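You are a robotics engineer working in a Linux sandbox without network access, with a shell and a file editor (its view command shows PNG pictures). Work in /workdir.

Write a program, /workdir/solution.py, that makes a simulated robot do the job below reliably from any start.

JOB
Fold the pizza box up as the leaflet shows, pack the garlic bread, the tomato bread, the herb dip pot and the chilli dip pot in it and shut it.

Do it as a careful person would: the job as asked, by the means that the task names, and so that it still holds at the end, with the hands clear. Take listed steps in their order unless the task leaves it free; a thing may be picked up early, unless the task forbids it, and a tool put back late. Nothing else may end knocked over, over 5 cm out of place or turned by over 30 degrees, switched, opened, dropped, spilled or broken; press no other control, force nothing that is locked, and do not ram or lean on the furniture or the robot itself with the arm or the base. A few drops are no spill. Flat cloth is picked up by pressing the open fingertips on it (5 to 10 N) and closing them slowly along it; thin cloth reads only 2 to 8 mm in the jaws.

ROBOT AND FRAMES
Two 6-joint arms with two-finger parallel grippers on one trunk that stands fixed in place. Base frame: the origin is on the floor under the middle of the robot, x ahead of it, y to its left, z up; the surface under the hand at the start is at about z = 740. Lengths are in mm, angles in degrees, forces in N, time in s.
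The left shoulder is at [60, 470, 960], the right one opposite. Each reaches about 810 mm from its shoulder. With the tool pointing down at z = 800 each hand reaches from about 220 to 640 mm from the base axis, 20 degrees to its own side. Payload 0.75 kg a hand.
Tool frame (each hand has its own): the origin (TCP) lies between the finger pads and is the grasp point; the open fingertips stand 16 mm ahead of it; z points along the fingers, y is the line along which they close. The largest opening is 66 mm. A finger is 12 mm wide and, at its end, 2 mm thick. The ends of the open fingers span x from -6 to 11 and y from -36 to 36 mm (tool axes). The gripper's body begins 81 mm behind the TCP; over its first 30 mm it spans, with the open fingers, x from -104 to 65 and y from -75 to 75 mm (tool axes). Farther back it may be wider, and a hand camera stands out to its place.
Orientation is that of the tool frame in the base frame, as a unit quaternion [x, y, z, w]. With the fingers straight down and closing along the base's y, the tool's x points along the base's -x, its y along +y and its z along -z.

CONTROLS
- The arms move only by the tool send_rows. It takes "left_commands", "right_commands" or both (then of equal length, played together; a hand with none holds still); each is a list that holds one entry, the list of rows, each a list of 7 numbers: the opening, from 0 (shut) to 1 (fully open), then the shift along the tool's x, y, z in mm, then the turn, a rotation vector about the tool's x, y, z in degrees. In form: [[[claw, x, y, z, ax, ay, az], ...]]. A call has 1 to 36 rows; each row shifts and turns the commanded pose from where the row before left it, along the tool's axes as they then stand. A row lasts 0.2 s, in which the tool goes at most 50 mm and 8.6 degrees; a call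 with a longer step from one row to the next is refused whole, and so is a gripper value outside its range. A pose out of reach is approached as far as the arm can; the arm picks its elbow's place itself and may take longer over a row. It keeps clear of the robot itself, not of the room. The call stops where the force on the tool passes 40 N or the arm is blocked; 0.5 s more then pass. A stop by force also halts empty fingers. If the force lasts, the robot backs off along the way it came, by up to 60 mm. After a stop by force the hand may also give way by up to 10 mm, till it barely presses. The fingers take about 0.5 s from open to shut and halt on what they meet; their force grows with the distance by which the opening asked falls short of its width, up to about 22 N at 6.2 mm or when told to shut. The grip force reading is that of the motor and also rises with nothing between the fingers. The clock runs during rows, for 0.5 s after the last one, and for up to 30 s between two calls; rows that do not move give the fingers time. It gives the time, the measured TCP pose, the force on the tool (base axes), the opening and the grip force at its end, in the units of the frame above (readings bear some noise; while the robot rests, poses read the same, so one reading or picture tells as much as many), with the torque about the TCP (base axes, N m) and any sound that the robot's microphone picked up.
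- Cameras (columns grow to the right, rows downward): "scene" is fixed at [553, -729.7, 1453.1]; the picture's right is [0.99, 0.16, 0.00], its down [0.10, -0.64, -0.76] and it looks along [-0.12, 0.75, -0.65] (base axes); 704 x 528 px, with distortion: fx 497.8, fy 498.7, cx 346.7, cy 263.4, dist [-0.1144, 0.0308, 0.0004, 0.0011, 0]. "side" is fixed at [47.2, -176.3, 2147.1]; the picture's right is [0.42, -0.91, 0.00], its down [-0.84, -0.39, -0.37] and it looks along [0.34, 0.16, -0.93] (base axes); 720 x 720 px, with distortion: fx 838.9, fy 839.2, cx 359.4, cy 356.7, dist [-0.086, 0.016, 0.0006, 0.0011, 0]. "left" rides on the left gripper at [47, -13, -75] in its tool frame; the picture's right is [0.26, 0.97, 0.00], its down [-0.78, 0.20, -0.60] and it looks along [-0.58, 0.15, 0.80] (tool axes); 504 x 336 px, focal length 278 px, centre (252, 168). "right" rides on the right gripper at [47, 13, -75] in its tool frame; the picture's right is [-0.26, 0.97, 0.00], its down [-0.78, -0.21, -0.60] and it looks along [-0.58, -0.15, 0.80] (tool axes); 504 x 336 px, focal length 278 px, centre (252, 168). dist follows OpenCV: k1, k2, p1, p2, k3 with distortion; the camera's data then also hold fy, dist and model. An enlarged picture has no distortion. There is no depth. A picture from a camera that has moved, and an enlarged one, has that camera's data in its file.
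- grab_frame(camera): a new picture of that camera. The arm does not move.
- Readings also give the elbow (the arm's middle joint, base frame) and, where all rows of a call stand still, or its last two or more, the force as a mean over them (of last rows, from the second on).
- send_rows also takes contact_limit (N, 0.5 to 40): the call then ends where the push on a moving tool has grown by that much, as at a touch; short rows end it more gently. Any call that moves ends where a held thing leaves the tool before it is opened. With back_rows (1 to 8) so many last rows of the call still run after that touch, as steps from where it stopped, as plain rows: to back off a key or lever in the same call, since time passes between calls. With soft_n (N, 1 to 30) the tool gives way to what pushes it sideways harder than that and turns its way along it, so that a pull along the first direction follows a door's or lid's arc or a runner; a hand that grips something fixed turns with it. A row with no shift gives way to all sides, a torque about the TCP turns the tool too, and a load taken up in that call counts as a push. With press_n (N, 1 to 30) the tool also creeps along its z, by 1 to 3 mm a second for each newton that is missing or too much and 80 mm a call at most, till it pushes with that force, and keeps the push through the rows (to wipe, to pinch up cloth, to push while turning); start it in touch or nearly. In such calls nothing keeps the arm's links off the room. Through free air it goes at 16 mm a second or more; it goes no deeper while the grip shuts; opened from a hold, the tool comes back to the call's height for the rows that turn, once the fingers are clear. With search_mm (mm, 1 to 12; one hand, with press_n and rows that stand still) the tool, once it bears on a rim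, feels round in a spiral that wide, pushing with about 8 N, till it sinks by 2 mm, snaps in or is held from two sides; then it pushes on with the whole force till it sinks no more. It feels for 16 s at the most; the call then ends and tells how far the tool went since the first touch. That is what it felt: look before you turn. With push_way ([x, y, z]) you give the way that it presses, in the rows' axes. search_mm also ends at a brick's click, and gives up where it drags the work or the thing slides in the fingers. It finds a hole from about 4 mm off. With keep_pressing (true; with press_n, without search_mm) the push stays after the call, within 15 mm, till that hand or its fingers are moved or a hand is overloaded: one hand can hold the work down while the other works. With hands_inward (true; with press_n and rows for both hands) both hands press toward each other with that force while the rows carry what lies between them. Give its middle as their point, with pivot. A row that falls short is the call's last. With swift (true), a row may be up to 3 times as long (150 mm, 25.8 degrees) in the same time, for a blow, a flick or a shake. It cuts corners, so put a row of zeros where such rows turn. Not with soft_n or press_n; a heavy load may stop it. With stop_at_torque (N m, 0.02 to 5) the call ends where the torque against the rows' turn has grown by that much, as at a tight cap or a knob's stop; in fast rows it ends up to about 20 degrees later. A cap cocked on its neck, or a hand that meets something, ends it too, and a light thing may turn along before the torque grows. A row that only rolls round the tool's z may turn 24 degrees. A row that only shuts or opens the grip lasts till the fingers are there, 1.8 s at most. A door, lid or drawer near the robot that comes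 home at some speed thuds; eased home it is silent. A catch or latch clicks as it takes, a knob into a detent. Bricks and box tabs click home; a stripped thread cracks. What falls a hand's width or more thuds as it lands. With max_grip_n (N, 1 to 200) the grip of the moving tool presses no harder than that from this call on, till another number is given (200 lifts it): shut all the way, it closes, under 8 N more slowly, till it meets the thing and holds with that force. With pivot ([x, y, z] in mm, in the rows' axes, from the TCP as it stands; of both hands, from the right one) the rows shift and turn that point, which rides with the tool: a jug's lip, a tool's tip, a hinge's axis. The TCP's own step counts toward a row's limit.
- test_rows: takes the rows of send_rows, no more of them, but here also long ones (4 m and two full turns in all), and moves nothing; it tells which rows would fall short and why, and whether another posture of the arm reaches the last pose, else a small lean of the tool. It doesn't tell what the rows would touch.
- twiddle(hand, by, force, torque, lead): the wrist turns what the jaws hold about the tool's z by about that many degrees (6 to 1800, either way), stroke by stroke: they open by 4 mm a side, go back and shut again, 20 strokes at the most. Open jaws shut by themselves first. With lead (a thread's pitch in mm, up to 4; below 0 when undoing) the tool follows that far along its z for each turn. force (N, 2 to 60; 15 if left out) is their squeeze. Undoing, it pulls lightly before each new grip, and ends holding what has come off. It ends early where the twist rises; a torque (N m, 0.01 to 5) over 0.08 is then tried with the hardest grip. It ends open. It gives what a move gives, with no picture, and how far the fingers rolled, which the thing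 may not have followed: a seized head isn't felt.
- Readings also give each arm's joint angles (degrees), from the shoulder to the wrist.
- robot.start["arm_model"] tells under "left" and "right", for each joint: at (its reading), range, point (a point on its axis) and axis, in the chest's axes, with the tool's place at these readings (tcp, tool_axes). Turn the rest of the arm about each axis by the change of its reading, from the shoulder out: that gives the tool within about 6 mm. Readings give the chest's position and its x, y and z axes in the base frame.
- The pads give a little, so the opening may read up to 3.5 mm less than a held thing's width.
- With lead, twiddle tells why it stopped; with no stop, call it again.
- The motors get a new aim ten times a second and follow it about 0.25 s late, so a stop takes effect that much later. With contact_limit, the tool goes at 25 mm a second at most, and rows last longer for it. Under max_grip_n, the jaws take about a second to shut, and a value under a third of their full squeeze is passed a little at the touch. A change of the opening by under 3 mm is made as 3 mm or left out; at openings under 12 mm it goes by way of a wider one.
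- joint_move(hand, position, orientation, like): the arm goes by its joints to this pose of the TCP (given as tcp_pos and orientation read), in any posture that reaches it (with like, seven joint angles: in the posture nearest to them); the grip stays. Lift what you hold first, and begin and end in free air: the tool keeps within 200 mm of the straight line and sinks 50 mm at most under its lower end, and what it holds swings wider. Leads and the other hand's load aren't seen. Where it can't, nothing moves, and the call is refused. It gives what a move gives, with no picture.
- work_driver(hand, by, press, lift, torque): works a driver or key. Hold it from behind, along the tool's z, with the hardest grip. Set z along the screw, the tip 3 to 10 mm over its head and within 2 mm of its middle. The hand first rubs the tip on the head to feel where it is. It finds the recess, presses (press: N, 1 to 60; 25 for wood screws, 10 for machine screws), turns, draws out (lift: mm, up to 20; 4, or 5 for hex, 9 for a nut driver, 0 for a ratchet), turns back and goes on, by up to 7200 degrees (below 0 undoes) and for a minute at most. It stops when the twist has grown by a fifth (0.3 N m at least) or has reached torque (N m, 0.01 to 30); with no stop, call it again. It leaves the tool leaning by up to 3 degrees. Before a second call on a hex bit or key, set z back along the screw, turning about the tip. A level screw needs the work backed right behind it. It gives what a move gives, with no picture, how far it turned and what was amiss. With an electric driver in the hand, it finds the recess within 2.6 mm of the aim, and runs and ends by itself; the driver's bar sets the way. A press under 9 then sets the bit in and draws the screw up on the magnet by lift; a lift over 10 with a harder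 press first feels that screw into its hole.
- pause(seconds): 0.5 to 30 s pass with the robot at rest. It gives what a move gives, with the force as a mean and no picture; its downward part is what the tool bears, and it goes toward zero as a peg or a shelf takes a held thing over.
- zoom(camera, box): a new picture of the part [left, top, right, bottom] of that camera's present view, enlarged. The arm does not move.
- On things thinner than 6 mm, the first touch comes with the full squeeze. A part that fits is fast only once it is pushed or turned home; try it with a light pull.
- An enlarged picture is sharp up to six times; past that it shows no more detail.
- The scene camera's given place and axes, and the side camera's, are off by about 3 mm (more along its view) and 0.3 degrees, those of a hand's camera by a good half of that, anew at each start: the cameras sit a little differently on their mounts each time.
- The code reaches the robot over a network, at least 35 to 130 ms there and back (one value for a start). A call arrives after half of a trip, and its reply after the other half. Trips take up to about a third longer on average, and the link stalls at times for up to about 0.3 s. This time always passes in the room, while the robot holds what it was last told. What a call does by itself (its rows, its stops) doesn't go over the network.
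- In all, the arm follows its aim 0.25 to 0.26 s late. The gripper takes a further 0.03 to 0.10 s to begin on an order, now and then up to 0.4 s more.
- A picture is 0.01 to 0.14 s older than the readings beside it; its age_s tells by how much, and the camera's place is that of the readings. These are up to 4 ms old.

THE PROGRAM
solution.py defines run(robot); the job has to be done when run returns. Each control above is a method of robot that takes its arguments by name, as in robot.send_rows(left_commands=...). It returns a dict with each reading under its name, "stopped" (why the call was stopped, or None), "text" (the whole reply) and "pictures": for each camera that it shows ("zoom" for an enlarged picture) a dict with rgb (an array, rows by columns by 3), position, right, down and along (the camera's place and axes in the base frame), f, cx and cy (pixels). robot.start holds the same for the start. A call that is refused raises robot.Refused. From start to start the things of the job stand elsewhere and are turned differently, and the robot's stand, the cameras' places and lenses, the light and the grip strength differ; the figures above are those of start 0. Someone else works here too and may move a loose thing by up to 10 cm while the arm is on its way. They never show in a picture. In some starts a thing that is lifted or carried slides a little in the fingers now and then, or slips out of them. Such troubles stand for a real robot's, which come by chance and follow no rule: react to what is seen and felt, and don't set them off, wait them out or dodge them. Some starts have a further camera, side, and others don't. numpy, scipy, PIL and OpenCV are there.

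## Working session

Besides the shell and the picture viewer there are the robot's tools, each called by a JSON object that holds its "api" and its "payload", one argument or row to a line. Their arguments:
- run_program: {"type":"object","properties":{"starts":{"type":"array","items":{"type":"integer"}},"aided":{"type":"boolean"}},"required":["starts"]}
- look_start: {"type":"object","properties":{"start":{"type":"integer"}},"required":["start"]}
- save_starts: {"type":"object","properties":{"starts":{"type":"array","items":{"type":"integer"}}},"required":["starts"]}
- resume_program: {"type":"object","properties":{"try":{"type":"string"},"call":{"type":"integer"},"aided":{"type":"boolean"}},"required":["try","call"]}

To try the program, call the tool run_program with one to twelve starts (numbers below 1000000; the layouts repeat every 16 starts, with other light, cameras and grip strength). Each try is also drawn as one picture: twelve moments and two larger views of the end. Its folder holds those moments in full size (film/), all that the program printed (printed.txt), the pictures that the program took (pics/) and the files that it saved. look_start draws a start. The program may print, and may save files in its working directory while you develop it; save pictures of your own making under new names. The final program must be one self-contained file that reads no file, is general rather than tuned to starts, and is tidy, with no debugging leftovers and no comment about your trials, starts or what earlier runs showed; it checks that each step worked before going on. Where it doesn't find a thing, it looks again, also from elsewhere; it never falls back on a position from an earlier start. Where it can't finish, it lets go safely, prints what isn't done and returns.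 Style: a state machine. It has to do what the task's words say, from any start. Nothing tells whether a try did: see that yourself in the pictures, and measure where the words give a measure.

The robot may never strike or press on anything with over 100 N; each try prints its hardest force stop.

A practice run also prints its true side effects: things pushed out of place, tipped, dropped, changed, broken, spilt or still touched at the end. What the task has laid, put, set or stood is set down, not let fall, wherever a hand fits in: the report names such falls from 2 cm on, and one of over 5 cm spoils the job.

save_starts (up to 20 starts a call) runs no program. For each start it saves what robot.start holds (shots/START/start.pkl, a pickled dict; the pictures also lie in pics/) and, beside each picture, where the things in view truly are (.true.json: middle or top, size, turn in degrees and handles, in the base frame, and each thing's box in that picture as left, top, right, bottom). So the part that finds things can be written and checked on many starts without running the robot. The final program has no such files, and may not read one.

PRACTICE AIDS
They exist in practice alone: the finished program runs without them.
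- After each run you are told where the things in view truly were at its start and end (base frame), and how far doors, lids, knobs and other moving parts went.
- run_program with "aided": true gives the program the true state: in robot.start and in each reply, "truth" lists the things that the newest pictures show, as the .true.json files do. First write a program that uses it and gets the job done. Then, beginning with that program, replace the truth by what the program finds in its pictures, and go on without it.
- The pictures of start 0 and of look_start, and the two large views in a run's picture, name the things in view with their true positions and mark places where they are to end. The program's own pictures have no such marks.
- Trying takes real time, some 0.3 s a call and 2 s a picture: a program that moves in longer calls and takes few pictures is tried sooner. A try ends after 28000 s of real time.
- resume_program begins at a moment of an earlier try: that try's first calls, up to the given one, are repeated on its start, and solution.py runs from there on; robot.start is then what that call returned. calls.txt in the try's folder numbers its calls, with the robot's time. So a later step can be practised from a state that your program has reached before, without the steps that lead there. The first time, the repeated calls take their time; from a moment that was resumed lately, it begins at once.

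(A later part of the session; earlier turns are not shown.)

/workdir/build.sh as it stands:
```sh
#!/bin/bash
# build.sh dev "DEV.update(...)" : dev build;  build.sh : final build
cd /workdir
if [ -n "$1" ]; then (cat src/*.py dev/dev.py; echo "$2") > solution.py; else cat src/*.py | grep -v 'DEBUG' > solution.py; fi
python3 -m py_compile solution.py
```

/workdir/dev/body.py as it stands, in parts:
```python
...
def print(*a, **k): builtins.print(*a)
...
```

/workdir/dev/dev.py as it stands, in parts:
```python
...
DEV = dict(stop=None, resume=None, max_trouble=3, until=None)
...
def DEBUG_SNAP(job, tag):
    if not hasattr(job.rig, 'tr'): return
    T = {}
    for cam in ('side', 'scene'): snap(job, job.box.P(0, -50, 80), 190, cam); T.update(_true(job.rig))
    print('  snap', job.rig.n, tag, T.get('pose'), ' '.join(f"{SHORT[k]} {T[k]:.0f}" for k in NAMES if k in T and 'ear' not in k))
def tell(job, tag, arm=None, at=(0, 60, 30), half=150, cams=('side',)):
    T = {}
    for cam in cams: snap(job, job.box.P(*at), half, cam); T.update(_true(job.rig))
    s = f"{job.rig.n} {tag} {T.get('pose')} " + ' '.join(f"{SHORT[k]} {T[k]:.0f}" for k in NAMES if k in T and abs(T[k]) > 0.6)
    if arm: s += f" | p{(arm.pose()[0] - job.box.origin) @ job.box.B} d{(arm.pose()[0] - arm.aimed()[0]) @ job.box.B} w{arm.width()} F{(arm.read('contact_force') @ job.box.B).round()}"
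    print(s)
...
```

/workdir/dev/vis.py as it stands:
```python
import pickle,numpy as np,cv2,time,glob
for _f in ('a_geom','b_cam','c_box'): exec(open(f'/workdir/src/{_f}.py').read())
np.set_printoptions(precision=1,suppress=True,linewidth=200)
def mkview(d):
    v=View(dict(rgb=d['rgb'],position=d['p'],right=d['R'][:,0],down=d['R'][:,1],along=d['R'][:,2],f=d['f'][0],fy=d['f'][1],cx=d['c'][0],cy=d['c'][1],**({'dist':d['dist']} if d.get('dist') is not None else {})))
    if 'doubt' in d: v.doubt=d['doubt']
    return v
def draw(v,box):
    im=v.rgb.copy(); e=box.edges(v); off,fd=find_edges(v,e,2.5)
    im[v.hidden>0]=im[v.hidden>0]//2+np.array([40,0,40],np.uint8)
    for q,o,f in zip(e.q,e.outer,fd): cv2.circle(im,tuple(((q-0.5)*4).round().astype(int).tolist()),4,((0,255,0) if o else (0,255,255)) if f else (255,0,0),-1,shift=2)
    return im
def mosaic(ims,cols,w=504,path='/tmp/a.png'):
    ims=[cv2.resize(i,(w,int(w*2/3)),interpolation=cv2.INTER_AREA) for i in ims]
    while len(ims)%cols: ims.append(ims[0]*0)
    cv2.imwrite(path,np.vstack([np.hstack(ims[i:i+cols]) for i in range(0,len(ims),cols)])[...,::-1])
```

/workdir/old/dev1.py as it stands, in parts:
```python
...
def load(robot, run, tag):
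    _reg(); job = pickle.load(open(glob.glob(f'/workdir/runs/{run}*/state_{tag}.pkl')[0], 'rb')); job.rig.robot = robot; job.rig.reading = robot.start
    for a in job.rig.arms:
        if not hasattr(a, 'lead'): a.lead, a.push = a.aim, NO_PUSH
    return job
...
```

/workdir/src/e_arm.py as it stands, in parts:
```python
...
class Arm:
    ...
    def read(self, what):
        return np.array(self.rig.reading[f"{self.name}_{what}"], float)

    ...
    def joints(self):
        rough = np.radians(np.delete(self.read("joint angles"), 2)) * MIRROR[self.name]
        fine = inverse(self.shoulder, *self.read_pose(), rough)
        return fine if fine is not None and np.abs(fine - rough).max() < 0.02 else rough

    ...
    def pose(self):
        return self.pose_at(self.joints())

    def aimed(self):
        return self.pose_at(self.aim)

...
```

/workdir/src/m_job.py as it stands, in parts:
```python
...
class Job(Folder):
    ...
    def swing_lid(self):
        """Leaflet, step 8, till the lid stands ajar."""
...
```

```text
truly, parts that move: pizza box right lid wing turns from 90 (shut) to 0 (open) degrees: 0 at the start, 0 to 170 on the way, 90.4 at the end; pizza box lid turns from 90 (shut) to 0 (open) degrees: 0 at the start, -13.9 to 93.6 on the way, 93.6 at the end; pizza box right back ear turns from 90 (shut) to 0 (open) degrees: 0 at the start, -43.6 to 150.2 on the way, 89.4 at the end; pizza box lid flap turns from 90 (shut) to 0 (open) degrees: 0 at the start, -25 to 125.6 on the way, 86.2 at the end; pizza box wall top turns from 90 (shut) to 0 (open) degrees: -0 at the start, -0.1 to 97 on the way, 83.5 at the end; pizza box front wall turns from 90 (shut) to 0 (open) degrees: -0 at the start, -0.2 to 90.5 on the way, 89.4 at the end; pizza box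 inner wall turns from 90 (shut) to 0 (open) degrees: 0 at the start, -2.6 to 105.6 on the way, 95.6 at the end; pizza box right front ear turns from 90 (shut) to 0 (open) degrees: -0 at the start, -43.6 to 153.3 on the way, 89.6 at the end
While locking the inner wall: the box does not look as expected
While folding wings and flap: the box does not look as expected
While packing: stopped in row 5 (right hand): the held thing left the tool; the commanded pose is now the measured one
The box is folded, packed and shut.

start 185: the program ran to its end; ended at 1545 s after 725 calls; force stops 0; side effects: none; picture: runs/114_start185/film.png
truly, at the start (base frame, mm): pizza box middle [387.0, 186.0, 741.0], turned 175.0 degrees; garlic bread middle [364.0, 472.0, 750.0], turned -104.0 degrees; pizza box inside top [387.0, 184.0, 743.0], turned 175.0 degrees; tomato bread middle [571.0, 475.0, 750.0], turned -109.0 degrees; herb dip pot middle [329.0, -294.0, 751.0], turned -54.0 degrees; chilli dip pot middle [624.0, -279.0, 751.0], turned -91.0 degrees; pizza box wall top middle [401.0, 333.0, 741.0], turned to -0.0 degrees (shut 90.0, open 0.0); pizza box front wall middle [398.0, 306.0, 741.0], turned to -0.0 degrees (shut 90.0, open 0.0); pizza box inner wall middle [403.0, 360.0, 741.0], turned to 0.0 degrees (shut 90.0, open 0.0); pizza box right front ear middle [283.0, 318.0, 741.0], turned to -0.0 degrees (shut 90.0, open 0.0); pizza box lid middle [365.0, -49.0, 741.0], turned to 0.0 degrees (shut 90.0, open 0.0); pizza box back wall middle [376.0, 66.0, 741.0], turned to -0.0 degrees (shut 90.0, open 0.0); pizza box right lid wing middle [260.0, -43.0, 741.0], turned to 0.0 degrees (shut 90.0, open 0.0); pizza box right back ear middle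 [261.0, 77.0, 741.0], turned to 0.0 degrees (shut 90.0, open 0.0); pizza box left lid wing middle [470.0, -62.0, 741.0], turned to 0.0 degrees (shut 90.0, open 0.0); pizza box right side middle [272.0, 197.0, 741.0], turned to 0.0 degrees (shut 90.0, open 0.0)
truly, at the end (base frame, mm): pizza box middle [428.0, 150.0, 741.0], turned -179.0 degrees; garlic bread middle [462.0, 170.0, 753.0], turned -180.0 degrees; tomato bread middle [390.0, 174.0, 753.0], turned 3.0 degrees; herb dip pot middle [464.0, 90.0, 754.0], turned -173.0 degrees; chilli dip pot middle [397.0, 91.0, 754.0], turned 0.0 degrees; pump barrel middle [355.0, -492.0, 794.0], turned -90.0 degrees; pump plunger middle [355.0, -438.0, 811.0], turned -90.0 degrees; pump barrel middle [355.0, -382.0, 794.0], turned -90.0 degrees; pump plunger middle [355.0, -548.0, 811.0], turned -90.0 degrees; pizza box wall top middle [427.0, 244.0, 790.0], turned to 84.8 degrees (shut 90.0, open 0.0); pizza box right front ear middle [364.0, 242.0, 766.0], turned to 89.6 degrees (shut 90.0, open 0.0); pizza box front wall middle [426.0, 247.0, 766.0], turned to 89.4 degrees (shut 90.0, open 0.0); sauce jar middle [520.0, -545.0, 780.0], turned -93.0 degrees; pizza box inner wall middle [427.0, 240.0, 767.0], turned to 94.3 degrees (shut 90.0, open 0.0); pump lid middle [511.0, -416.0, 768.0], turned -86.0 degrees; pizza box lid flap middle [427.0, 236.0, 763.0], turned to 86.5 degrees (shut 90.0, open 0.0)
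truly, parts that move: pizza box wall top turns from 90 (shut) to 0 (open) degrees: -0 at the start, -0.1 to 97.4 on the way, 84.8 at the end; pizza box front wall turns from 90 (shut) to 0 (open) degrees: -0 at the start, -0.2 to 90.5 on the way, 89.4 at the end; pizza box inner wall turns from 90 (shut) to 0 (open) degrees: 0 at the start, -2 to 106.7 on the way, 94.3 at the end; pizza box right front ear turns from 90 (shut) to 0 (open) degrees: -0 at the start, -48.1 to 150.7 on the way, 89.6 at the end; pizza box lid turns from 90 (shut) to 0 (open) degrees: 0 at the start, -10.1 to 93.4 on the way, 93.4 at the end; pizza box back wall turns from 90 (shut) to 0 (open) degrees: -0 at the start, -0.5 to 90.6 on the way, 88.6 at the end; pizza box right lid wing turns from 90 (shut) to 0 (open) degrees: 0 at the start, 0 to 167.7 on the way, 94.2 at the end; pizza box right back ear turns from 90 (shut) to 0 (open) degrees: 0 at the start, -47.3 to 153.1 on the way, 89.5 at the end
The box is folded, packed and shut.

start 188: the program ran to its end; ended at 1575 s after 721 calls; force stops 0; side effects: none; picture: runs/114_start188/film.png
truly, at the start (base frame, mm): pizza box middle [445.0, 136.0, 741.0], turned -179.0 degrees; garlic bread middle [468.0, 416.0, 750.0], turned -82.0 degrees; pizza box inside top [445.0, 135.0, 743.0], turned -179.0 degrees; tomato bread middle [679.0, 422.0, 750.0], turned -118.0 degrees; herb dip pot middle [532.0, -312.0, 751.0], turned -111.0 degrees; chilli dip pot middle [697.0, -290.0, 751.0], turned -123.0 degrees; pizza box right side middle [329.0, 134.0, 741.0], turned to 0.0 degrees (shut 90.0, open 0.0); pizza box right front ear middle [327.0, 256.0, 741.0], turned to -0.0 degrees (shut 90.0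, open 0.0); pizza box front wall middle [442.0, 257.0, 741.0], turned to -0.0 degrees (shut 90.0, open 0.0); pizza box wall top middle [441.0, 285.0, 741.0], turned to -0.0 degrees (shut 90.0, open 0.0); pizza box inner wall middle [441.0, 312.0, 741.0], turned to 0.0 degrees (shut 90.0, open 0.0); pizza box right lid wing middle [345.0, -105.0, 741.0], turned to 0.0 degrees (shut 90.0, open 0.0); pizza box right back ear middle [332.0, 14.0, 741.0], turned to 0.0 degrees (shut 90.0, open 0.0); pizza box back wall middle [448.0, 16.0, 741.0], turned to -0.0 degrees (shut 90.0, open 0.0); pizza box left side middle [561.0, 139.0, 741.0], turned to 0.0 degrees (shut 90.0, open 0.0); pizza box left front ear middle [558.0, 262.0, 741.0], turned to -0.0 degrees (shut 90.0, open 0.0)
truly, at the end (base frame, mm): pizza box middle [421.0, 208.0, 741.0], turned -179.0 degrees; garlic bread middle [456.0, 226.0, 753.0], turned -177.0 degrees; tomato bread middle [386.0, 230.0, 753.0], turned -177.0 degrees; herb dip pot middle [461.0, 154.0, 754.0], turned -166.0 degrees; chilli dip pot middle [390.0, 154.0, 754.0], turned -33.0 degrees; pump barrel middle [455.0, -492.0, 794.0], turned -90.0 degrees; pump plunger middle [455.0, -438.0, 811.0], turned -90.0 degrees; pump barrel middle [455.0, -382.0, 794.0], turned -90.0 degrees; pump plunger middle [455.0, -548.0, 811.0], turned -90.0 degrees; pizza box wall top middle [419.0, 302.0, 790.0], turned to 83.4 degrees (shut 90.0, open 0.0); pizza box front wall middle [419.0, 305.0, 766.0], turned to 89.4 degrees (shut 90.0, open 0.0); pizza box inner wall middle [419.0, 298.0, 767.0], turned to 95.7 degrees (shut 90.0, open 0.0); pizza box lid flap middle [419.0, 294.0, 763.0], turned to 87.3 degrees (shut 90.0, open 0.0);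 pizza box left front ear middle [481.0, 303.0, 766.0], turned to 89.6 degrees (shut 90.0, open 0.0); pizza box right side middle [329.0, 206.0, 766.0], turned to 89.4 degrees (shut 90.0, open 0.0); pizza box right lid wing middle [333.0, 203.0, 767.0], turned to 88.0 degrees (shut 90.0, open 0.0)
truly, parts that move: pizza box right side turns from 90 (shut) to 0 (open) degrees: 0 at the start, 0 to 150.2 on the way, 89.4 at the end; pizza box right front ear turns from 90 (shut) to 0 (open) degrees: -0 at the start, -42.6 to 151.3 on the way, 89.6 at the end; pizza box front wall turns from 90 (shut) to 0 (open) degrees: -0 at the start, -0.2 to 90.5 on the way, 89.4 at the end; pizza box wall top turns from 90 (shut) to 0 (open) degrees: -0 at the start, -0.1 to 97.4 on the way, 83.4 at the end; pizza box inner wall turns from 90 (shut) to 0 (open) degrees: 0 at the start, -4.6 to 106.2 on the way, 95.7 at the end; pizza box right lid wing turns from 90 (shut) to 0 (open) degrees: 0 at the start, 0 to 171 on the way, 88 at the end; pizza box right back ear turns from 90 (shut) to 0 (open) degrees: 0 at the start, -42.5 to 148.6 on the way, 89.5 at the end; pizza box back wall turns from 90 (shut) to 0 (open) degrees: -0 at the start, -1.3 to 90.5 on the way, 89.2 at the end
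The box is folded, packed and shut.

start 190: the program ran to its end; ended at 1544 s after 721 calls; force stops 2, the hardest at 40 N; side effects: none; picture: runs/114_start190/film.png
truly, at the start (base frame, mm): pizza box middle [455.0, 100.0, 741.0], turned 163.0 degrees; garlic bread middle [469.0, 411.0, 750.0], turned -103.0 degrees; pizza box inside top [454.0, 99.0, 743.0], turned 163.0 degrees; tomato bread middle [616.0, 493.0, 750.0], turned -100.0 degrees; herb dip pot middle [501.0, -279.0, 751.0], turned -78.0 degrees; chilli dip pot middle [679.0, -256.0, 751.0], turned -104.0 degrees; pizza box lid middle [386.0, -126.0, 741.0], turned to 0.0 degrees (shut 90.0, open 0.0); pizza box right lid wing middle [283.0, -98.0, 741.0], turned to 0.0 degrees (shut 90.0, open 0.0); pizza box lid flap middle [353.0, -232.0, 741.0], turned to 0.0 degrees (shut 90.0, open 0.0); pizza box back wall middle [419.0, -15.0, 741.0], turned to -0.0 degrees (shut 90.0, open 0.0); pizza box right back ear middle [309.0, 19.0, 741.0], turned to 0.0 degrees (shut 90.0, open 0.0); pizza box left lid wing middle [486.0, -160.0, 741.0], turned to 0.0 degrees (shut 90.0, open 0.0); pizza box right front ear middle [380.0, 251.0, 741.0], turned to -0.0 degrees (shut 90.0, open 0.0); pizza box wall top middle [498.0, 242.0, 741.0], turned to -0.0 degrees (shut 90.0, open 0.0); pizza box front wall middle [490.0, 216.0, 741.0], turned to -0.0 degrees (shut 90.0, open 0.0); pizza box inner wall middle [506.0, 268.0, 741.0], turned to 0.0 degrees (shut 90.0, open 0.0)
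truly, at the end (base frame, mm): pizza box middle [376.0, 203.0, 741.0], turned -180.0 degrees; garlic bread middle [410.0, 225.0, 753.0], turned -179.0 degrees; pizza box inside top [376.0, 201.0, 743.0], turned -180.0 degrees; tomato bread middle [340.0, 228.0, 753.0], turned 1.0 degrees; herb dip pot middle [411.0, 145.0, 754.0], turned -168.0 degrees; chilli dip pot middle [343.0, 148.0, 754.0], turned -43.0 degrees; pump barrel middle [405.0, -492.0, 794.0], turned -90.0 degrees; pump barrel middle [405.0, -382.0, 794.0], turned -90.0 degrees; pump plunger middle [405.0, -438.0, 811.0], turned -90.0 degrees; pump plunger middle [405.0, -548.0, 811.0], turned -90.0 degrees; pizza box wall top middle [375.0, 296.0, 790.0], turned to 85.1 degrees (shut 90.0, open 0.0); pizza box right front ear middle [313.0, 296.0, 766.0], turned to 89.6 degrees (shut 90.0, open 0.0); pizza box front wall middle [375.0, 300.0, 766.0], turned to 89.4 degrees (shut 90.0, open 0.0); pizza box inner wall middle [375.0, 293.0, 766.0], turned to 94.0 degrees (shut 90.0, open 0.0); pizza box lid flap middle [375.0, 288.0, 763.0], turned to 86.1 degrees (shut 90.0, open 0.0); pizza box left front ear middle [438.0, 297.0, 766.0], turned to 89.6 degrees (shut 90.0, open 0.0)
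truly, parts that move: pizza box lid turns from 90 (shut) to 0 (open) degrees: 0 at the start, -12.6 to 93.8 on the way, 93.8 at the end; pizza box right lid wing turns from 90 (shut) to 0 (open) degrees: 0 at the start, 0 to 167.1 on the way, 93.8 at the end; pizza box lid flap turns from 90 (shut) to 0 (open) degrees: 0 at the start, -26.8 to 126.4 on the way, 86.1 at the end; pizza box back wall turns from 90 (shut) to 0 (open) degrees: -0 at the start, -1.1 to 90.6 on the way, 88.2 at the end; pizza box right back ear turns from 90 (shut) to 0 (open) degrees: 0 at the start, -43.7 to 151.9 on the way, 89.5 at the end; pizza box left lid wing turns from 90 (shut) to 0 (open) degrees: 0 at the start, 0 to 172 on the way, 102 at the end; pizza box right front ear turns from 90 (shut) to 0 (open) degrees: -0 at the start, -43.8 to 152.5 on the way, 89.6 at the end; pizza box wall top turns from 90 (shut) to 0 (open) degrees: -0 at the start, -0.1 to 97.4 on the way, 85.1 at the end
While raising the side walls: stopped in row 1 (left hand): the force on the tool passed its limit at 40 N (the readings are from after the stop); the commanded pose is now the measured one
While raising the side walls: stopped in row 1 (left hand): the force on the tool passed its limit at 40 N (the readings are from after the stop); the commanded pose is now the measured one
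The box is folded, packed and shut.
```

```bash
cd /workdir && sed -n '/== pack/,$p' runs/114_start183/log.txt | cut -c1-190; echo; echo ---- 178; grep -c . runs/114_start178/log.txt; grep "==" runs/114_start178/log.txt | awk '{print $2}' | uniq -c | tr '\n' ' '
```

```text
== pack @553 t=1279 real=788
  thing 556 garl 338,408,36 s0.92 None
  thing 558 garl 338,408,36 s0.92 None
  thing 563 garl 338,408,36 s0.74 None
   w 42.3
   w 40.1
  look 576 l 0.91/118 [423.3 122.5  -2.8] err  
  thing 577 garl 461,143,86 s0.74 None
== pack @577 t=1313 real=810
  thing 579 toma 629,479,-3 s0.96 None
  thing 581 toma 628,479,-3 s0.90 None
  thing 586 toma 628,480,-3 s0.68 None
   w 40.5
   w 39.2
  look 599 l 0.99/168 [424.  123.   -2.8] err  
  thing 600 toma 388,145,88 s0.86 None
== pack @600 t=1348 real=833
  thing 603 herb 452,-296,0 s0.92 None
slide [424.  123.   -2.8] to [387.  65.   0.]
  look 606 l 0.97/57 [423.3 123.4  -2.5] err  
   pinch the front wall 8.5
  look 614 l 0.88/123 [384.8  65.    0.2] err  
  thing 617 herb 450,-296,0 s0.87 None
  thing 622 herb 450,-296,0 s0.85 None
   w 48.4
   w 48.4
  look 635 r 0.94/170 [384.2  79.5   3.5] err  
  thing 636 herb 420,10,0 s0.94 None
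== pack @636 t=1415 real=872
  thing 638 chil 590,-271,0 s0.91 None
  thing 640 chil 590,-271,0 s0.92 None
  thing 645 chil 614,-318,0 s0.20 None
== pack @645 t=1425 real=877
  thing 647 chil 616,-318,0 s0.88 None
  thing 649 chil 616,-318,0 s0.87 None
  thing 654 chil 615,-319,0 s0.87 None
   w 48.4
   w 48.4
  look 667 r 0.98/201 [382.4  78.8   3.6] err  
  thing 668 chil 346,29,0 s0.86 None
== pack @668 t=1454 real=893
== swing_lid @668 t=1454 real=893
slide [382.4  78.8   3.6] to [420. 110.   0.]
  look 671 l 1.00/52 [381.2  77.8   3.6] err  
   pinch the front wall 8.5
  look 679 l 0.85/168 [421.6 111.5   0.1] err  
  look 681 l 0.96/54 [420.7 111.5   0. ] err  
   pinch the front wall 8.5
  STOP 692 send_rows stopped in row 2 (right hand): the arm was blocked (hand on something outside); the commanded pose is now the measured one
While bringing the lid over: stopped in row 2 (right hand): the arm was blocked (hand on something outside); the commanded pose is now the measured one
   at call < _logged < play < bring_lid_over < swing_lid
  look 707 * 0.92/703 [447.4 139.9   9.1] err  BW 10 lid 45
== swing_lid @707 t=1539 real=956
== fold_wings @707 t=1539 real=956
slide [447.4 139.9   9.1] to [420. 125.   0.]
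  look 709 l 0.98/56 [446.5 139.7   9. ] err  
   pinch the front wall 8.5
  look 717 l 0.90/145 [421.2 123.6   0.5] err  
  look 721 r 0.90/26 [418.1 122.4   0.6] err  tip 6
   miss [-2.2 -5.4 -3.9] F [-2.  -3.1 12.3]
  look 729 r 0.98/253 [420.4 123.8   0.2] err  nWg 107
== fold_wings @729 t=1592 real=987
== lift_lid_off @729 t=1592 real=987
  look 733 r 0.98/297 [420.5 124.6   0.3] err  BW 1 lid 2
  look 738 r 0.97/147 [424.2 119.4  -0.3] err  
   prop (-10, 0.4)
   pinch the wing 2.2
== lift_lid_off @745 t=1636 real=1018
  look 749 r 0.93/243 [426.6 127.3  -1.1] err  BW 10 lid 8
== pack @749 t=1644 real=1022
== swing_lid @749 t=1644 real=1022
  look 752 l 0.98/60 [425.2 126.7  -1. ] err  
   pinch the front wall 8.3
== shut @765 t=1679 real=1050
  look 767 l 0.96/93 [437.7 140.9  -7.4] err  BW 66 lid 62
While shutting the lid: the wings have not entered the box
   at press_lid_shut < shut
  look 781 * 0.91/505 [458.  195.9 -10.2] err  BW 49 lid 33 nWg 88 fWg 100
== shut @781 t=1713 real=1072
== swing_lid @781 t=1713 real=1072
slide [458.  195.9 -10.2] to [420. 155.   0.]
  look 783 l 0.98/57 [457.5 196.8 -10. ] err  
   pinch the front wall 8.3
  look 791 l 0.78/100 [417.3 154.4  -0.2] err  
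  look 793 l 1.00/57 [416.6 155.1  -0.2] err  
   pinch the front wall 8.3
== shut @805 t=1764 real=1105
  look 807 l 0.96/71 [418.7 154.6  -0.9] err  BW 92 lid 62
  look 816 l 0.89/238 [420.5 153.9   0.1] err  BW 88 lid 87 flap 112
== shut @816 t=1802 real=1128
== check @816 t=1802 real=1128
  look 820 r 0.96/252 [419.5 152.1   0.4] err  BW 86 lid 89
The box is folded, packed and shut.

---- 178
282
      1 survey       1 find_things      10 raise_walls       5 fold_ears       3 raise_walls       3 raise_front       2 lock_front       2 raise_lid      18 fold_wings       2 lift_lid_off       5 pack       1 swing_lid       2 shut       1 check 
```

View /workdir/runs/114_start183/film.png

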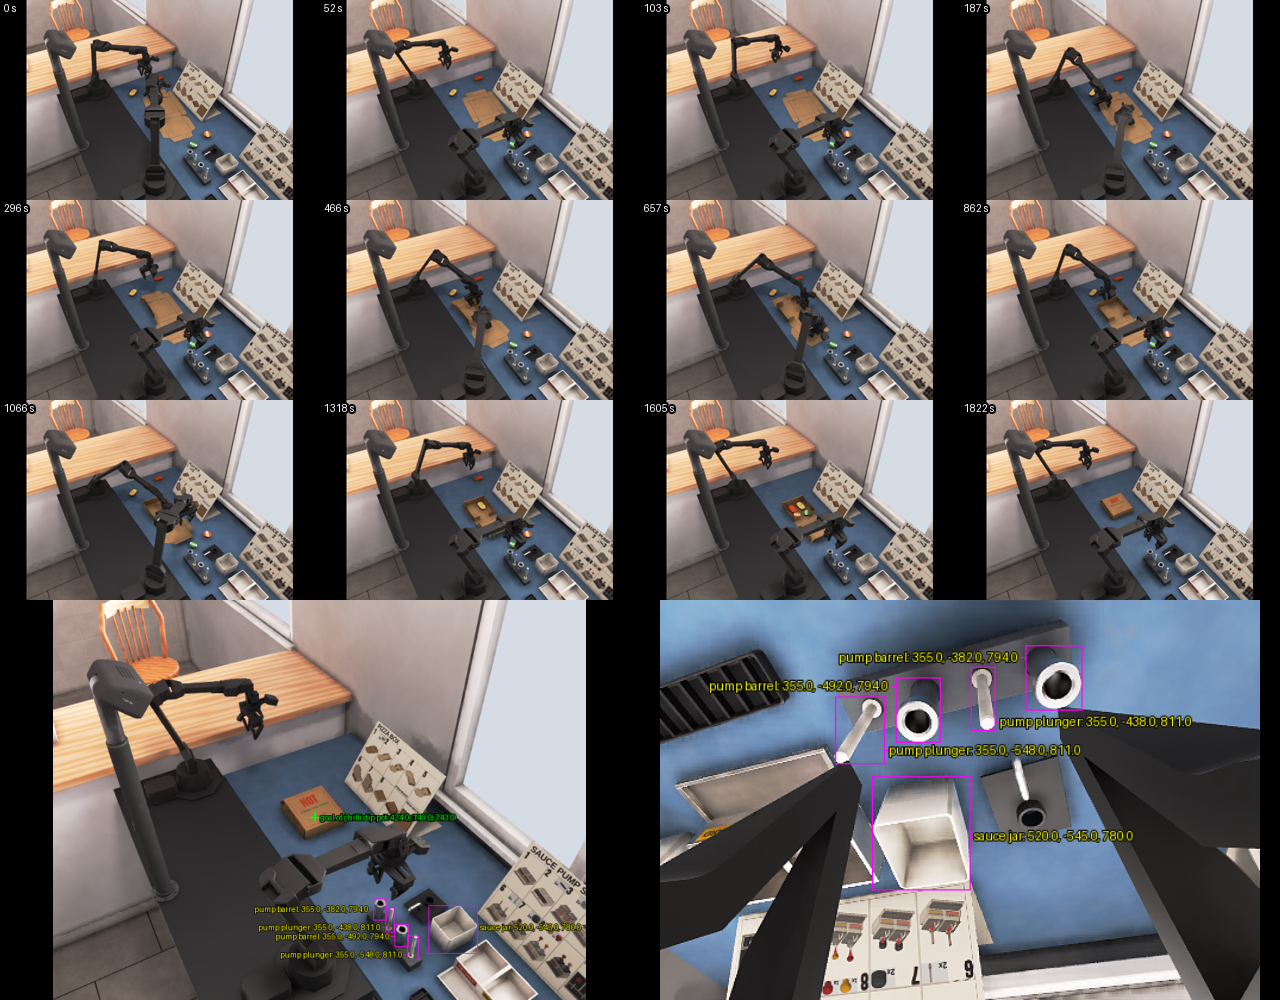

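```bash
cd /workdir && cat dev/looks.py | head -30; python3 dev/looks.py 114_start183:679 114_start183:707 114_start183:717 114_start183:749 114_start183:767 114_start183:791 114_start183:807 114_start183:816 114_start183:820; sed -n '683,694p' runs/114_start183/calls.txt
```

```text
import sys; exec(open('/workdir/dev/vis.py').read())
ims=[]
for a in sys.argv[1:]:
    run,n=a.split(':'); d=pickle.load(open(glob.glob(f'/workdir/runs/{run}*/look_{int(n):04d}.pkl')[0],'rb'))
    for v in d['views']:
        im=draw(mkview(v),Box(d['after'])); cv2.putText(im,a,(4,16),0,0.5,(255,255,0),1); ims.append(im)
mosaic(ims,min(3,len(ims)) if len(ims)!=4 else 2)
683 1483.3 s send_rows
684 1484.3 s send_rows
685 1485.3 s send_rows
686 1488.6 s send_rows
687 1489.8 s send_rows
688 1498.2 s send_rows
689 1501.6 s send_rows
690 1505.8 s send_rows
691 1506.9 s send_rows
692 1508.1 s send_rows
693 1508.9 s joint_move
694 1509.7 s joint_move
```

View /tmp/a.png

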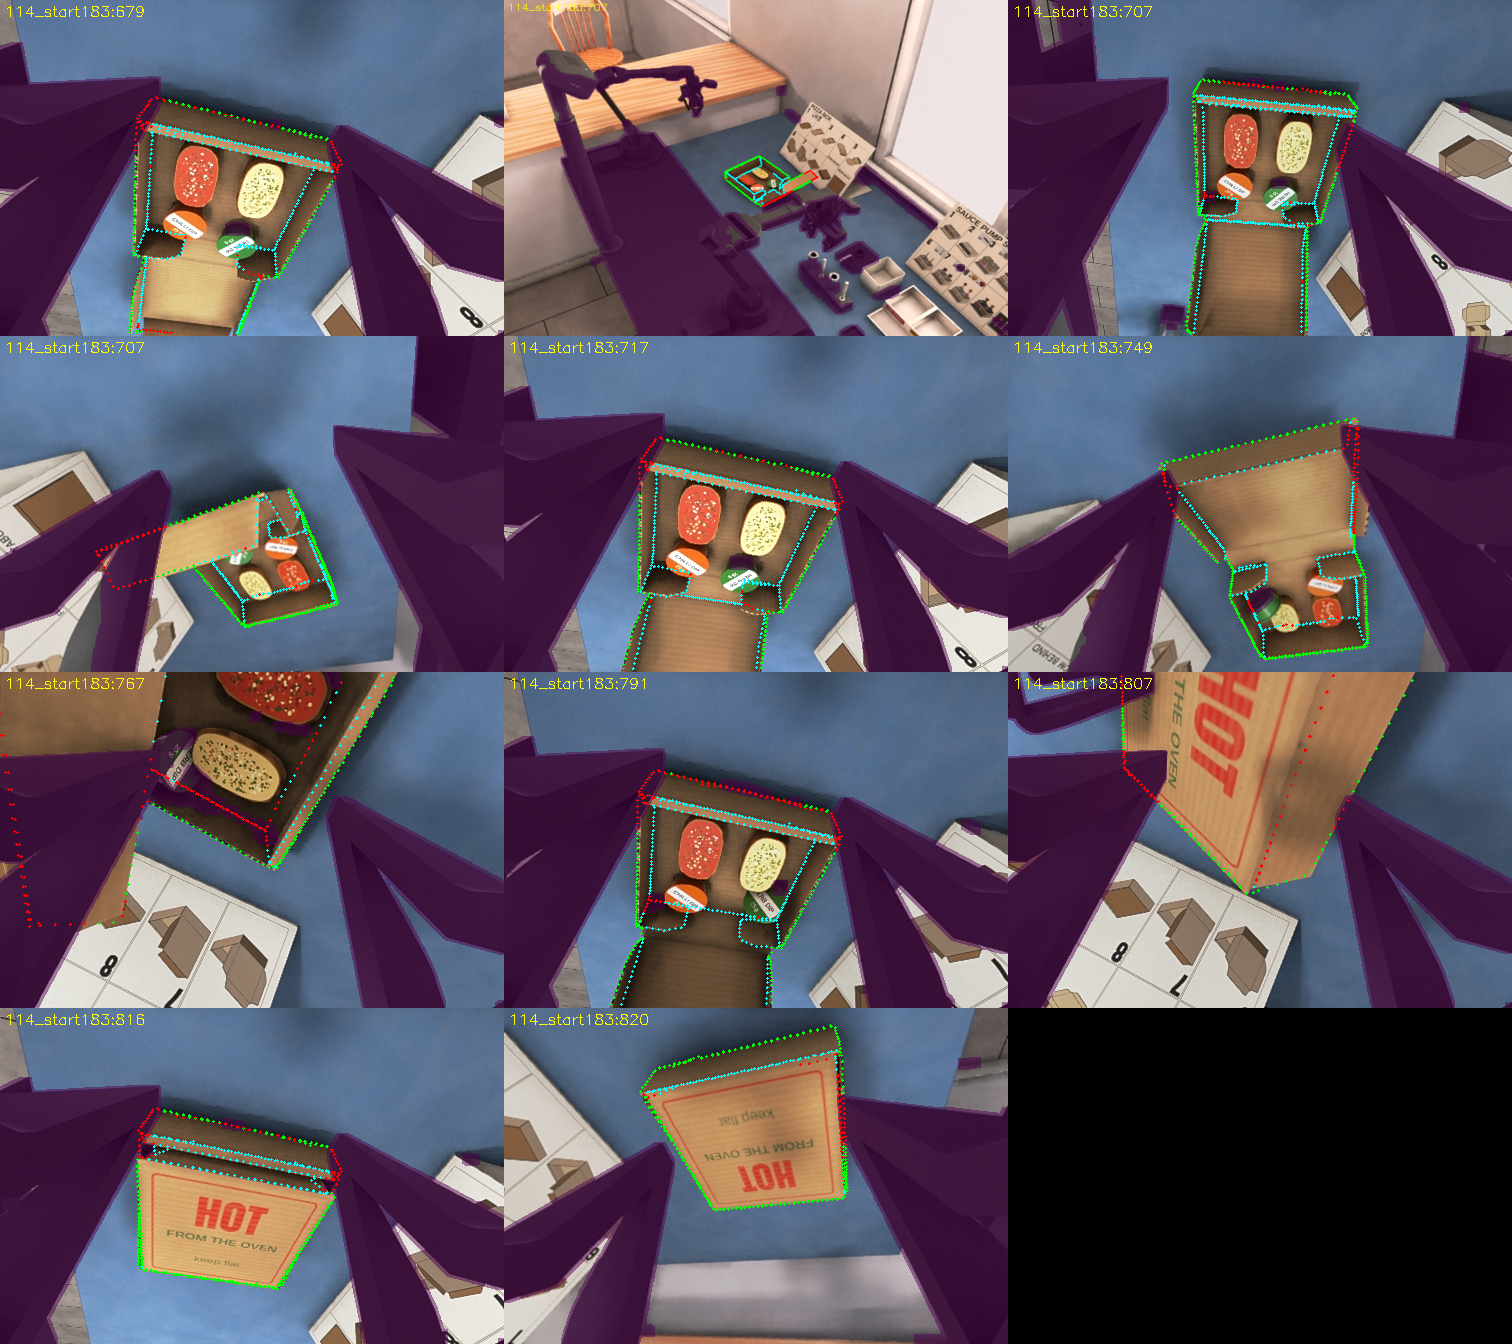

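```bash
cd /workdir && sed -n '/== raise_lid/,/== pack/p' runs/114_start183/log.txt | cut -c1-150 | grep -v "^   w\|posture\|pinch"; python3 - <<'EOF'
import pickle, numpy as np, glob
np.set_printoptions(precision=0, suppress=True, linewidth=200)
for n in (552, 576, 599, 614, 635, 667, 679, 681, 707, 717, 721, 729, 749, 767):
    f = glob.glob(f'/workdir/runs/114_start183/look_{n:04d}.pkl')
    if f: print(n, pickle.load(open(f[0], 'rb'))['after'])
EOF
grep -n "^NAMES\|^PANELS" -A12 src/c_box.py | head -40
```

```text
== raise_lid @374 t=872 real=509
  look 378 r 1.00/45 [379.8 138.4   1.5] err  
  look 394 r 0.97/219 [378.2 140.2   1.7] err  flap 34
== raise_lid @394 t=912 real=531
  look 396 r 1.00/48 [380.9 139.1   1.4] err  
  look 413 r 0.99/210 [374.1 137.3   1.9] err  tip 1 flap 31
== fold_wings @413 t=956 real=561
  look 415 r 0.99/102 [376.3 137.6   1.5] err  
  look 428 r 1.00/211 [373.8 137.1   2.1] err  fWg 6
== fold_wings @428 t=982 real=579
  look 430 r 0.99/96 [375.5 137.4   1.8] err  
  look 444 r 1.00/212 [374.3 137.    1.9] err  fWg 32
== fold_wings @444 t=1010 real=604
slide [374.3 137.    1.9] to [420. 125.   0.]
  look 448 l 0.96/51 [372.  136.1   2.1] err  BW 15 lid -2
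  look 456 l 0.96/128 [422.2 122.    0.1] err  
  look 460 r 1.00/37 [421.7 123.5   0.4] err  tip 6
  look 471 r 0.99/215 [424.3 123.2  -1. ] err  fWg 63
== fold_wings @471 t=1066 real=642
  look 473 r 0.98/43 [425.4 122.4  -1.1] err  
   miss [-0.9 -5.5 -6.9] F [ 7.7  2.1 11.6]
  look 481 r 0.97/218 [424.2 123.4  -1.1] err  fWg 104
== fold_wings @481 t=1098 real=664
  look 483 r 1.00/29 [426.2 120.7  -1.4] err  
  look 499 r 0.98/223 [424.1 124.   -1.1] err  nWg 20
== fold_wings @499 t=1134 real=690
  look 501 r 0.96/22 [423.7 121.5  -1. ] err  
  look 511 r 0.97/226 [424.4 124.8  -0.9] err  nWg 60
== fold_wings @511 t=1165 real=712
  look 513 r 1.00/30 [425.1 122.1  -1.1] err  
   miss [-1.7 -3.3 -4.1] F [0.3 1.6 7.4]
  look 521 r 0.98/245 [424.  124.6  -0.9] err  nWg 103
== fold_wings @521 t=1196 real=731
  look 523 r 0.98/51 [425.8 122.4  -1.2] err  
  look 533 r 0.98/235 [425.1 121.8  -2.3] err  flap 76
== fold_wings @533 t=1226 real=753
== lift_lid_off @533 t=1226 real=753
  look 537 r 0.97/302 [424.9 122.4  -2.2] err  BW 6 lid -5
  look 542 r 0.95/142 [426.3 118.7  -2.5] err  
   prop (-10, 0.4)
== lift_lid_off @549 t=1271 real=784
  look 553 r 0.90/243 [425.  123.8  -2.6] err  BW 16 lid 1
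== pack @553 t=1279 real=788
576 [423. 122.  -3.   0.  91.  89.  91.  84.  90.  85.  88.  74. 100.  20.   4.  94. 105.  75.]
599 [424. 123.  -3.   0.  91.  90.  91.  85.  90.  85.  89.  74. 100.  19.   3.  87. 107.  75.]
614 [385.  65.   0.   0.  91.  90.  91.  84.  90.  85.  90.  74. 100.  19.   4.  86. 107.  75.]
635 [384.  79.   3.   0.  92.  90.  91.  84.  91.  85.  83.  68. 100.  11.   2.  86. 112.  75.]
667 [382.  79.   4.   0.  90.  89.  91.  84.  91.  85.  84.  63. 100.   7.   1.  86. 112.  75.]
679 [422. 112.   0.   0.  90.  91.  91.  85.  91.  85.  89.  63. 100.   9.  -0.  86. 113.  75.]
681 [421. 111.   0.   0.  90.  90.  91.  85.  91.  85.  90.  63. 100.   9.  -0.  86. 113.  75.]
707 [447. 140.   9.   0.  89.  90.  91.  84.  89.  84.  89.  56.  98.  10.  45.  82. 112.  78.]
717 [421. 124.   0.   0.  88.  91.  90.  84.  90.  84.  90.  56.  98.  10.  48.  82. 112.  78.]
721 [418. 122.   1.   6.  88.  91.  90.  84.  90.  84.  90.  56.  98.   0.   0.  83. 112.  75.]
729 [420. 124.   0.   1.  89.  90.  90.  84.  91.  83.  91.  57.  98.   0.   0. 107. 101.  76.]
749 [427. 127.  -1.   0.  89.  88.  90.  84.  90.  82.  90.  56.  98.  10.   8. 105. 102.  76.]
767 [438. 141.  -7.   0.  89.  88.  89.  88.  90.  82.  92.  57.  98.  66.  62. 105. 102.  76.]
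18:PANELS = {
19-    "base": ("", Y, both_halves([(91.5, -96.5), (91.5, 96.6)])),
20-    **pair("wall", "base", X, [(91.5, -92.9), (139.5, -92.9), (139.5, 93.4), (91.5, 93.4)]),
21-    **pair("front ear", "{} wall", Y, [(95, 93.4), (95, 154.5), (127.5, 154.5), (137.5, 134), (137.5, 93.4)]),
22-    **pair("back ear", "{} wall", -Y, [(95, -92.9), (95, -147), (127, -147), (137.3, -128), (137.5, -92.9)]),
23-    "front wall": ("base", Y, both_halves([(92.7, 96.6), (92.7, 144.6)])),
24-    "wall top": ("front wall", Y, both_halves([(88.5, 144.6), (88.5, 151.5)])),
25-    "inner wall": ("wall top", Y, both_halves([(88.3, 151.5), (85.3, 198.7), (69, 198.7), (65, 201.7),
26-                                               (35.5, 201.7), (32, 198.7)])),
27-    "back wall": ("", -Y, both_halves([(91.4, -96.5), (91.4, -144.5)])),
28-    "lid": ("back wall", -Y, both_halves([(87.2, -144.5), (87.2, -327.5)])),
29-    **pair("wing", "lid", X, [(87.2, -150), (94, -151), (100, -154.5), (110, -164.5), (118.7, -177),
30-                              (127, -193.5), (127, -303.5), (87.2, -320)]),
--
33:NAMES = list(PANELS)
34-OUTLINES = [np.array([(u, v, CARD / 2) for u, v in outline]) for _, _, outline in PANELS.values()]
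35-LEAST_ANGLE = vec(*(-48 if name.endswith(" ear") else -20 if name in ("lid", "flap") else 0 for name in NAMES))
36-MAP_CORNER = vec(-150, -380)
37-
38-
39-def study_panels():
40-    """Points along all outlines (panel, place, way along, way out), a map of the flat blank,
41-    and for each panel the creases that move it."""
42-    edges, flat = [], np.full((1200, 600), 255, np.uint8)
43-    moved_by = np.zeros((len(NAMES), len(NAMES)))
44-    for k, (outline, (parent, _, _)) in enumerate(zip(OUTLINES, PANELS.values())):
45-        cv2.fillPoly(flat, [np.round((outline[:, :2] - MAP_CORNER) * 2).astype(np.int32)], k)
```

```bash
cd /workdir && sed -n '/== fold_wings/,/== pack/p' runs/114_start178/log.txt | cut -c1-130 | grep -v "posture\|pinch" | awk '/^==/{printf "\n%s %s: ", $2, $3; next} /look/{printf "[%s %s] ", $4, substr($0, index($0,"err")+5); next} {printf "{%s} ", $0}' | tr -s ' ' | cut -c1-260; echo; echo ---184; sed -n '/== pack/,/== swing/p' runs/114_start184/log.txt | cut -c1-150 | tail -32
```

```text
fold_wings @541: [1.00/87 ] { w 57.7 45.0 45.0} [0.97/208 fWg 2] 
fold_wings @559: [1.00/99 ] { w 61.1 46.8 46.8} [0.98/208 fWg 26] 
fold_wings @578: {slide [369.4 120.2 0.1] to [420. 125. 0.]} [0.96/24 BW 15 lid -2] [0.98/132 ] [0.97/29 tip 6] { w 1.9} [0.97/213 fWg 64] 
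fold_wings @605: [1.00/37 ] { miss [-1.1 -6.5 -7.7] F [ 5.3 2.9 11. ]} [0.96/218 fWg 104] 
fold_wings @615: [1.00/30 ] { w 58.6 46.5 46.5} [0.98/221 nWg 0] 
fold_wings @634: [1.00/30 ] { w 59.2 46.5 46.5} [0.97/217 nWg 0] 
fold_wings @652: [1.00/30 ] { w 57.4 45.9 45.9} [0.98/219 nWg 0] 
fold_wings @671: [1.00/29 ] { w 59.2 46.5 46.5} [0.98/220 nWg 0] 
fold_wings @688: [1.00/29 ] { w 58.3 48.4 48.4} [0.97/209 nWg 0] 
fold_wings @706: [1.00/29 ] { w 60.1 47.4 47.4} [0.98/207 nWg 0] 
fold_wings @725: [1.00/28 ] { w 59.8 47.1 47.1} [0.97/204 nWg 0] 
fold_wings @745: [1.00/28 ] { w 55.8 46.5 46.5} [0.98/203 nWg 0] 
fold_wings @763: [1.00/28 ] { w 57.0 47.1 47.1} [0.98/201 nWg 3] 
fold_wings @781: [1.00/21 ] { w 55.2 41.9 41.9} [0.97/198 nWg 29] 
fold_wings @799: [1.00/20 ] { w 2.2} [0.97/205 nWg 61] 
fold_wings @812: [1.00/24 ] { miss [-6.5 -8.8 -4.2] F [-0. 1.6 7.1]} [0.98/243 nWg 100] 
fold_wings @822: [1.00/45 ] { w 2.2} [0.98/229 flap 78] 
fold_wings @836: 
lift_lid_off @836: [0.97/286 BW 2 lid -2] [0.98/128 ] { prop (-10, 0.4)} 
lift_lid_off @852: [0.95/256 BW 17 lid -3] 
pack @856: 

---184
== pack @740 t=1633 real=976
  thing 743 herb 528,-304,0 s0.90 None
slide [439.2 126.2  -0.5] to [414.  50.   0.]
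  look 746 l 0.98/55 [438.8 127.2  -0.3] err  
   pinch the front wall 8.6
  look 754 l 0.97/90 [409.6  50.2  -0.1] err  
  thing 757 herb 528,-303,0 s0.85 None
  thing 762 herb 528,-303,0 s0.84 None
   w 50.1
   w 49.9
  look 775 r 0.99/124 [409.6  48.4  -0. ] err  
  thing 776 herb 444,2,0 s0.70 None
== pack @776 t=1698 real=1011
  thing 778 chil 691,-242,0 s0.85 None
  thing 780 chil 690,-243,0 s0.84 None
  thing 785 chil 691,-242,0 s0.80 None
   w 51.2
  STOP 789 send_rows stopped in row 5 (right hand): the held thing left the tool; the commanded pose is now the measured one
While packing: stopped in row 5 (right hand): the held thing left the tool; the commanded pose is now the measured one
   at call < _logged < play < swing < pack
  look 801 * 0.97/513 [409.8  49.1  -0.1] err  
== pack @801 t=1743 real=1034
  thing 803 chil 709,-239,0 s0.83 None
   posture right 8 17
  thing 805 chil 708,-240,0 s0.84 None
  thing 810 chil 708,-240,0 s0.79 None
   w 50.6
   w 50.4
  look 823 r 0.99/137 [409.3  48.7   0.1] err  
  thing 824 chil 377,2,0 s0.76 None
== pack @824 t=1775 real=1053
== swing_lid @824 t=1775 real=1053
```

```bash
cd /workdir && cat > /tmp/exp.py <<'EOF'
def exp(job):
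    DEBUG_SNAP(job, 'start')
    play = job.rig.play
    def played(paths, **o):
        try: play(paths, **o)
        finally:
            if len(paths) == 2:
                tell(job, 'two', job.right, (0, -40, 70), 170, ('side', 'scene'))
                print('      left', (job.left.pose()[0] - job.left.aimed()[0]), job.left.read('contact_force'), np.degrees(job.right.joints()))
    job.rig.play = played
    try: job.swing_lid()
    except Trouble as e: print('trouble', e)
DEV.update(resume=('114_start183', 668), exp=exp)
EOF
./build.sh dev "$(cat /tmp/exp.py)"
```

```text
(no output)
```

{"api": "resume_program", "payload": {
  "try": "114_start183",
  "call": 668,
  "aided": true
}}

```text
start 183: the program ran to its end; ended at 1511 s after 32 calls; force stops 0; side effects: pizza front is still touched; pizza lid is still touched; picture: runs/115_start183/film.png
truly, at the start (base frame, mm): pizza box middle [488.0, 145.0, 741.0], turned 171.0 degrees; garlic bread middle [342.0, 406.0, 750.0], turned -54.0 degrees; pizza box inside top [488.0, 144.0, 743.0], turned 171.0 degrees; tomato bread middle [632.0, 476.0, 750.0], turned -93.0 degrees; herb dip pot middle [453.0, -300.0, 751.0], turned -60.0 degrees; chilli dip pot middle [591.0, -276.0, 751.0], turned -118.0 degrees; pizza box right side middle [374.0, 164.0, 741.0], turned to 0.0 degrees (shut 90.0, open 0.0); pizza box right front ear middle [394.0, 285.0, 741.0], turned to -0.0 degrees (shut 90.0, open 0.0); pizza box right lid wing middle [345.0, -74.0, 741.0], turned to 0.0 degrees (shut 90.0, open 0.0); pizza box right back ear middle [355.0, 45.0, 741.0], turned to 0.0 degrees (shut 90.0, open 0.0); pizza box front wall middle [508.0, 265.0, 741.0], turned to -0.0 degrees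 (shut 90.0, open 0.0); pizza box wall top middle [512.0, 292.0, 741.0], turned to -0.0 degrees (shut 90.0, open 0.0); pizza box lid middle [450.0, -88.0, 741.0], turned to 0.0 degrees (shut 90.0, open 0.0); pizza box inner wall middle [517.0, 318.0, 741.0], turned to 0.0 degrees (shut 90.0, open 0.0); pizza box lid flap middle [433.0, -197.0, 741.0], turned to 0.0 degrees (shut 90.0, open 0.0); pizza box back wall middle [469.0, 26.0, 741.0], turned to -0.0 degrees (shut 90.0, open 0.0)
truly, at the end (base frame, mm): pizza box middle [449.0, 135.0, 741.0], turned -171.0 degrees; garlic bread middle [480.0, 161.0, 753.0], turned -170.0 degrees; pizza box inside top [449.0, 133.0, 743.0], turned -171.0 degrees; tomato bread middle [408.0, 154.0, 753.0], turned 10.0 degrees; herb dip pot middle [492.0, 77.0, 754.0], turned -111.0 degrees; chilli dip pot middle [413.0, 73.0, 754.0], turned -27.0 degrees; pizza box wall top middle [435.0, 227.0, 790.0], turned to 84.9 degrees (shut 90.0, open 0.0); pizza box front wall middle [434.0, 231.0, 766.0], turned to 89.4 degrees (shut 90.0, open 0.0); pizza box inner wall middle [435.0, 224.0, 766.0], turned to 94.2 degrees (shut 90.0, open 0.0); pizza box lid middle [468.0, 8.0, 840.0], turned to 90.7 degrees (shut 90.0, open 0.0); pizza box left front ear middle [497.0, 237.0, 766.0], turned to 89.6 degrees (shut 90.0, open 0.0); pizza box right front ear middle [373.0, 218.0, 766.0], turned to 89.6 degrees (shut 90.0, open 0.0); pizza box back wall middle [466.0, 16.0, 745.0], turned to 9.3 degrees (shut 90.0, open 0.0); pizza box left lid wing middle [548.0, 39.0, 839.0], turned to 99.3 degrees (shut 90.0, open 0.0); pizza box left back ear middle [530.0, 42.0, 766.0], turned to 67.5 degrees (shut 90.0, open 0.0); pizza box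 right lid wing middle [376.0, 14.0, 839.0], turned to 81.9 degrees (shut 90.0, open 0.0)
truly, parts that move: pizza box right side turns from 90 (shut) to 0 (open) degrees: 0 at the start, 0 to 151.6 on the way, 89.2 at the end; pizza box right front ear turns from 90 (shut) to 0 (open) degrees: -0 at the start, -47.9 to 152.2 on the way, 89.6 at the end; pizza box right lid wing turns from 90 (shut) to 0 (open) degrees: 0 at the start, 0 to 166.2 on the way, 81.9 at the end; pizza box right back ear turns from 90 (shut) to 0 (open) degrees: 0 at the start, -47.9 to 155.5 on the way, 91 at the end; pizza box front wall turns from 90 (shut) to 0 (open) degrees: -0 at the start, -0.2 to 90.5 on the way, 89.4 at the end; pizza box wall top turns from 90 (shut) to 0 (open) degrees: -0 at the start, -0.1 to 97.4 on the way, 84.9 at the end; pizza box lid turns from 90 (shut) to 0 (open) degrees: 0 at the start, -15 to 90.8 on the way, 90.7 at the end; pizza box inner wall turns from 90 (shut) to 0 (open) degrees: 0 at the start, -3.1 to 106.4 on the way, 94.2 at the end
HALT
```

```bash
cd /workdir && cat runs/115_start183/log.txt | cut -c1-260; ls runs/115_start183/pics | head -40; cat dev/mos.py | head -20
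```

```text
resume 114_start183 668
slide [382.4  78.8   3.6] to [420. 110.   0.]
  look 671 l 1.00/52 [381.3  77.8   3.6] err [-3.7 -1.2 -0.4] fBE 85/58
   pinch the front wall 8.5
  look 679 l 0.92/186 [421.8 112.3   0.3] err [-3.2  3.3  0.3] 
  look 681 l 0.98/59 [421.2 112.1   0.2] err [-3.8  3.1  0.2] 
   pinch the front wall 8.5
  snap 691 wall up [433. 122.   1.] tip 6 FW 90 WT 86 IW 94 BW 7 lid 90 fWg 102
695 two [442. 132.   5.] tip 8 nFE 91 fFE 90 nBE 91 fBE 66 FW 90 WT 85 IW 94 BW 10 lid 91 fWg 100 | p[  43.9 -115.2   76.4] d[ 43.9 -34.4  11.9] w65.2 F[  2. -21.   4.]
      left [ 11.8  24.3 -11.7] [-6.8 19.4 -2.9] [ 34.2  47.5  85.3  94.   44.1 -35.9]
  STOP 696 send_rows stopped in row 2 (right hand): the arm was blocked (hand on something outside); the commanded pose is now the measured one
700 two [449. 135.   9.] nFE 90 fFE 90 fBE 68 FW 89 WT 85 IW 94 BW 9 lid 91 nWg 82 fWg 99 | p[  57.1 -122.    72.2] d[0.6 0.3 1.2] w65.5 F[ 3.  1. -1.]
      left [ 0.1  0.2 -0. ] [0.9 0.6 0.1] [ 34.3  46.8  82.2  81.5  39.5 -21.9]
trouble stopped in row 2 (right hand): the arm was blocked (hand on something outside); the commanded pose is now the measured one
HALT
728_right.json
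728_right.png
732_left.json
732_left.png
740_left.json
740_left.png
742_left.json
742_left.png
751_zoom.json
751_zoom.png
752_zoom.json
752_zoom.png
755_zoom.json
755_zoom.png
756_zoom.json
756_zoom.png
760_zoom.json
760_zoom.png
761_zoom.json
761_zoom.png
import sys
from PIL import Image,ImageDraw
# mos.py cols width files...
cols=int(sys.argv[1]); w=int(sys.argv[2]); fs=sys.argv[3:]
ims=[Image.open(f).convert('RGB') for f in fs]
ims=[i.resize((w,int(i.height*w/i.width)),Image.LANCZOS) for i in ims]
h=max(i.height for i in ims); rows=(len(ims)+cols-1)//cols
o=Image.new('RGB',(w*cols,h*rows))
for k,i in enumerate(ims):
    ImageDraw.Draw(i).text((3,3),fs[k].split('/')[-1],fill=(255,255,0)); o.paste(i,((k%cols)*w,(k//cols)*h))
o.save('/tmp/a.png')
```

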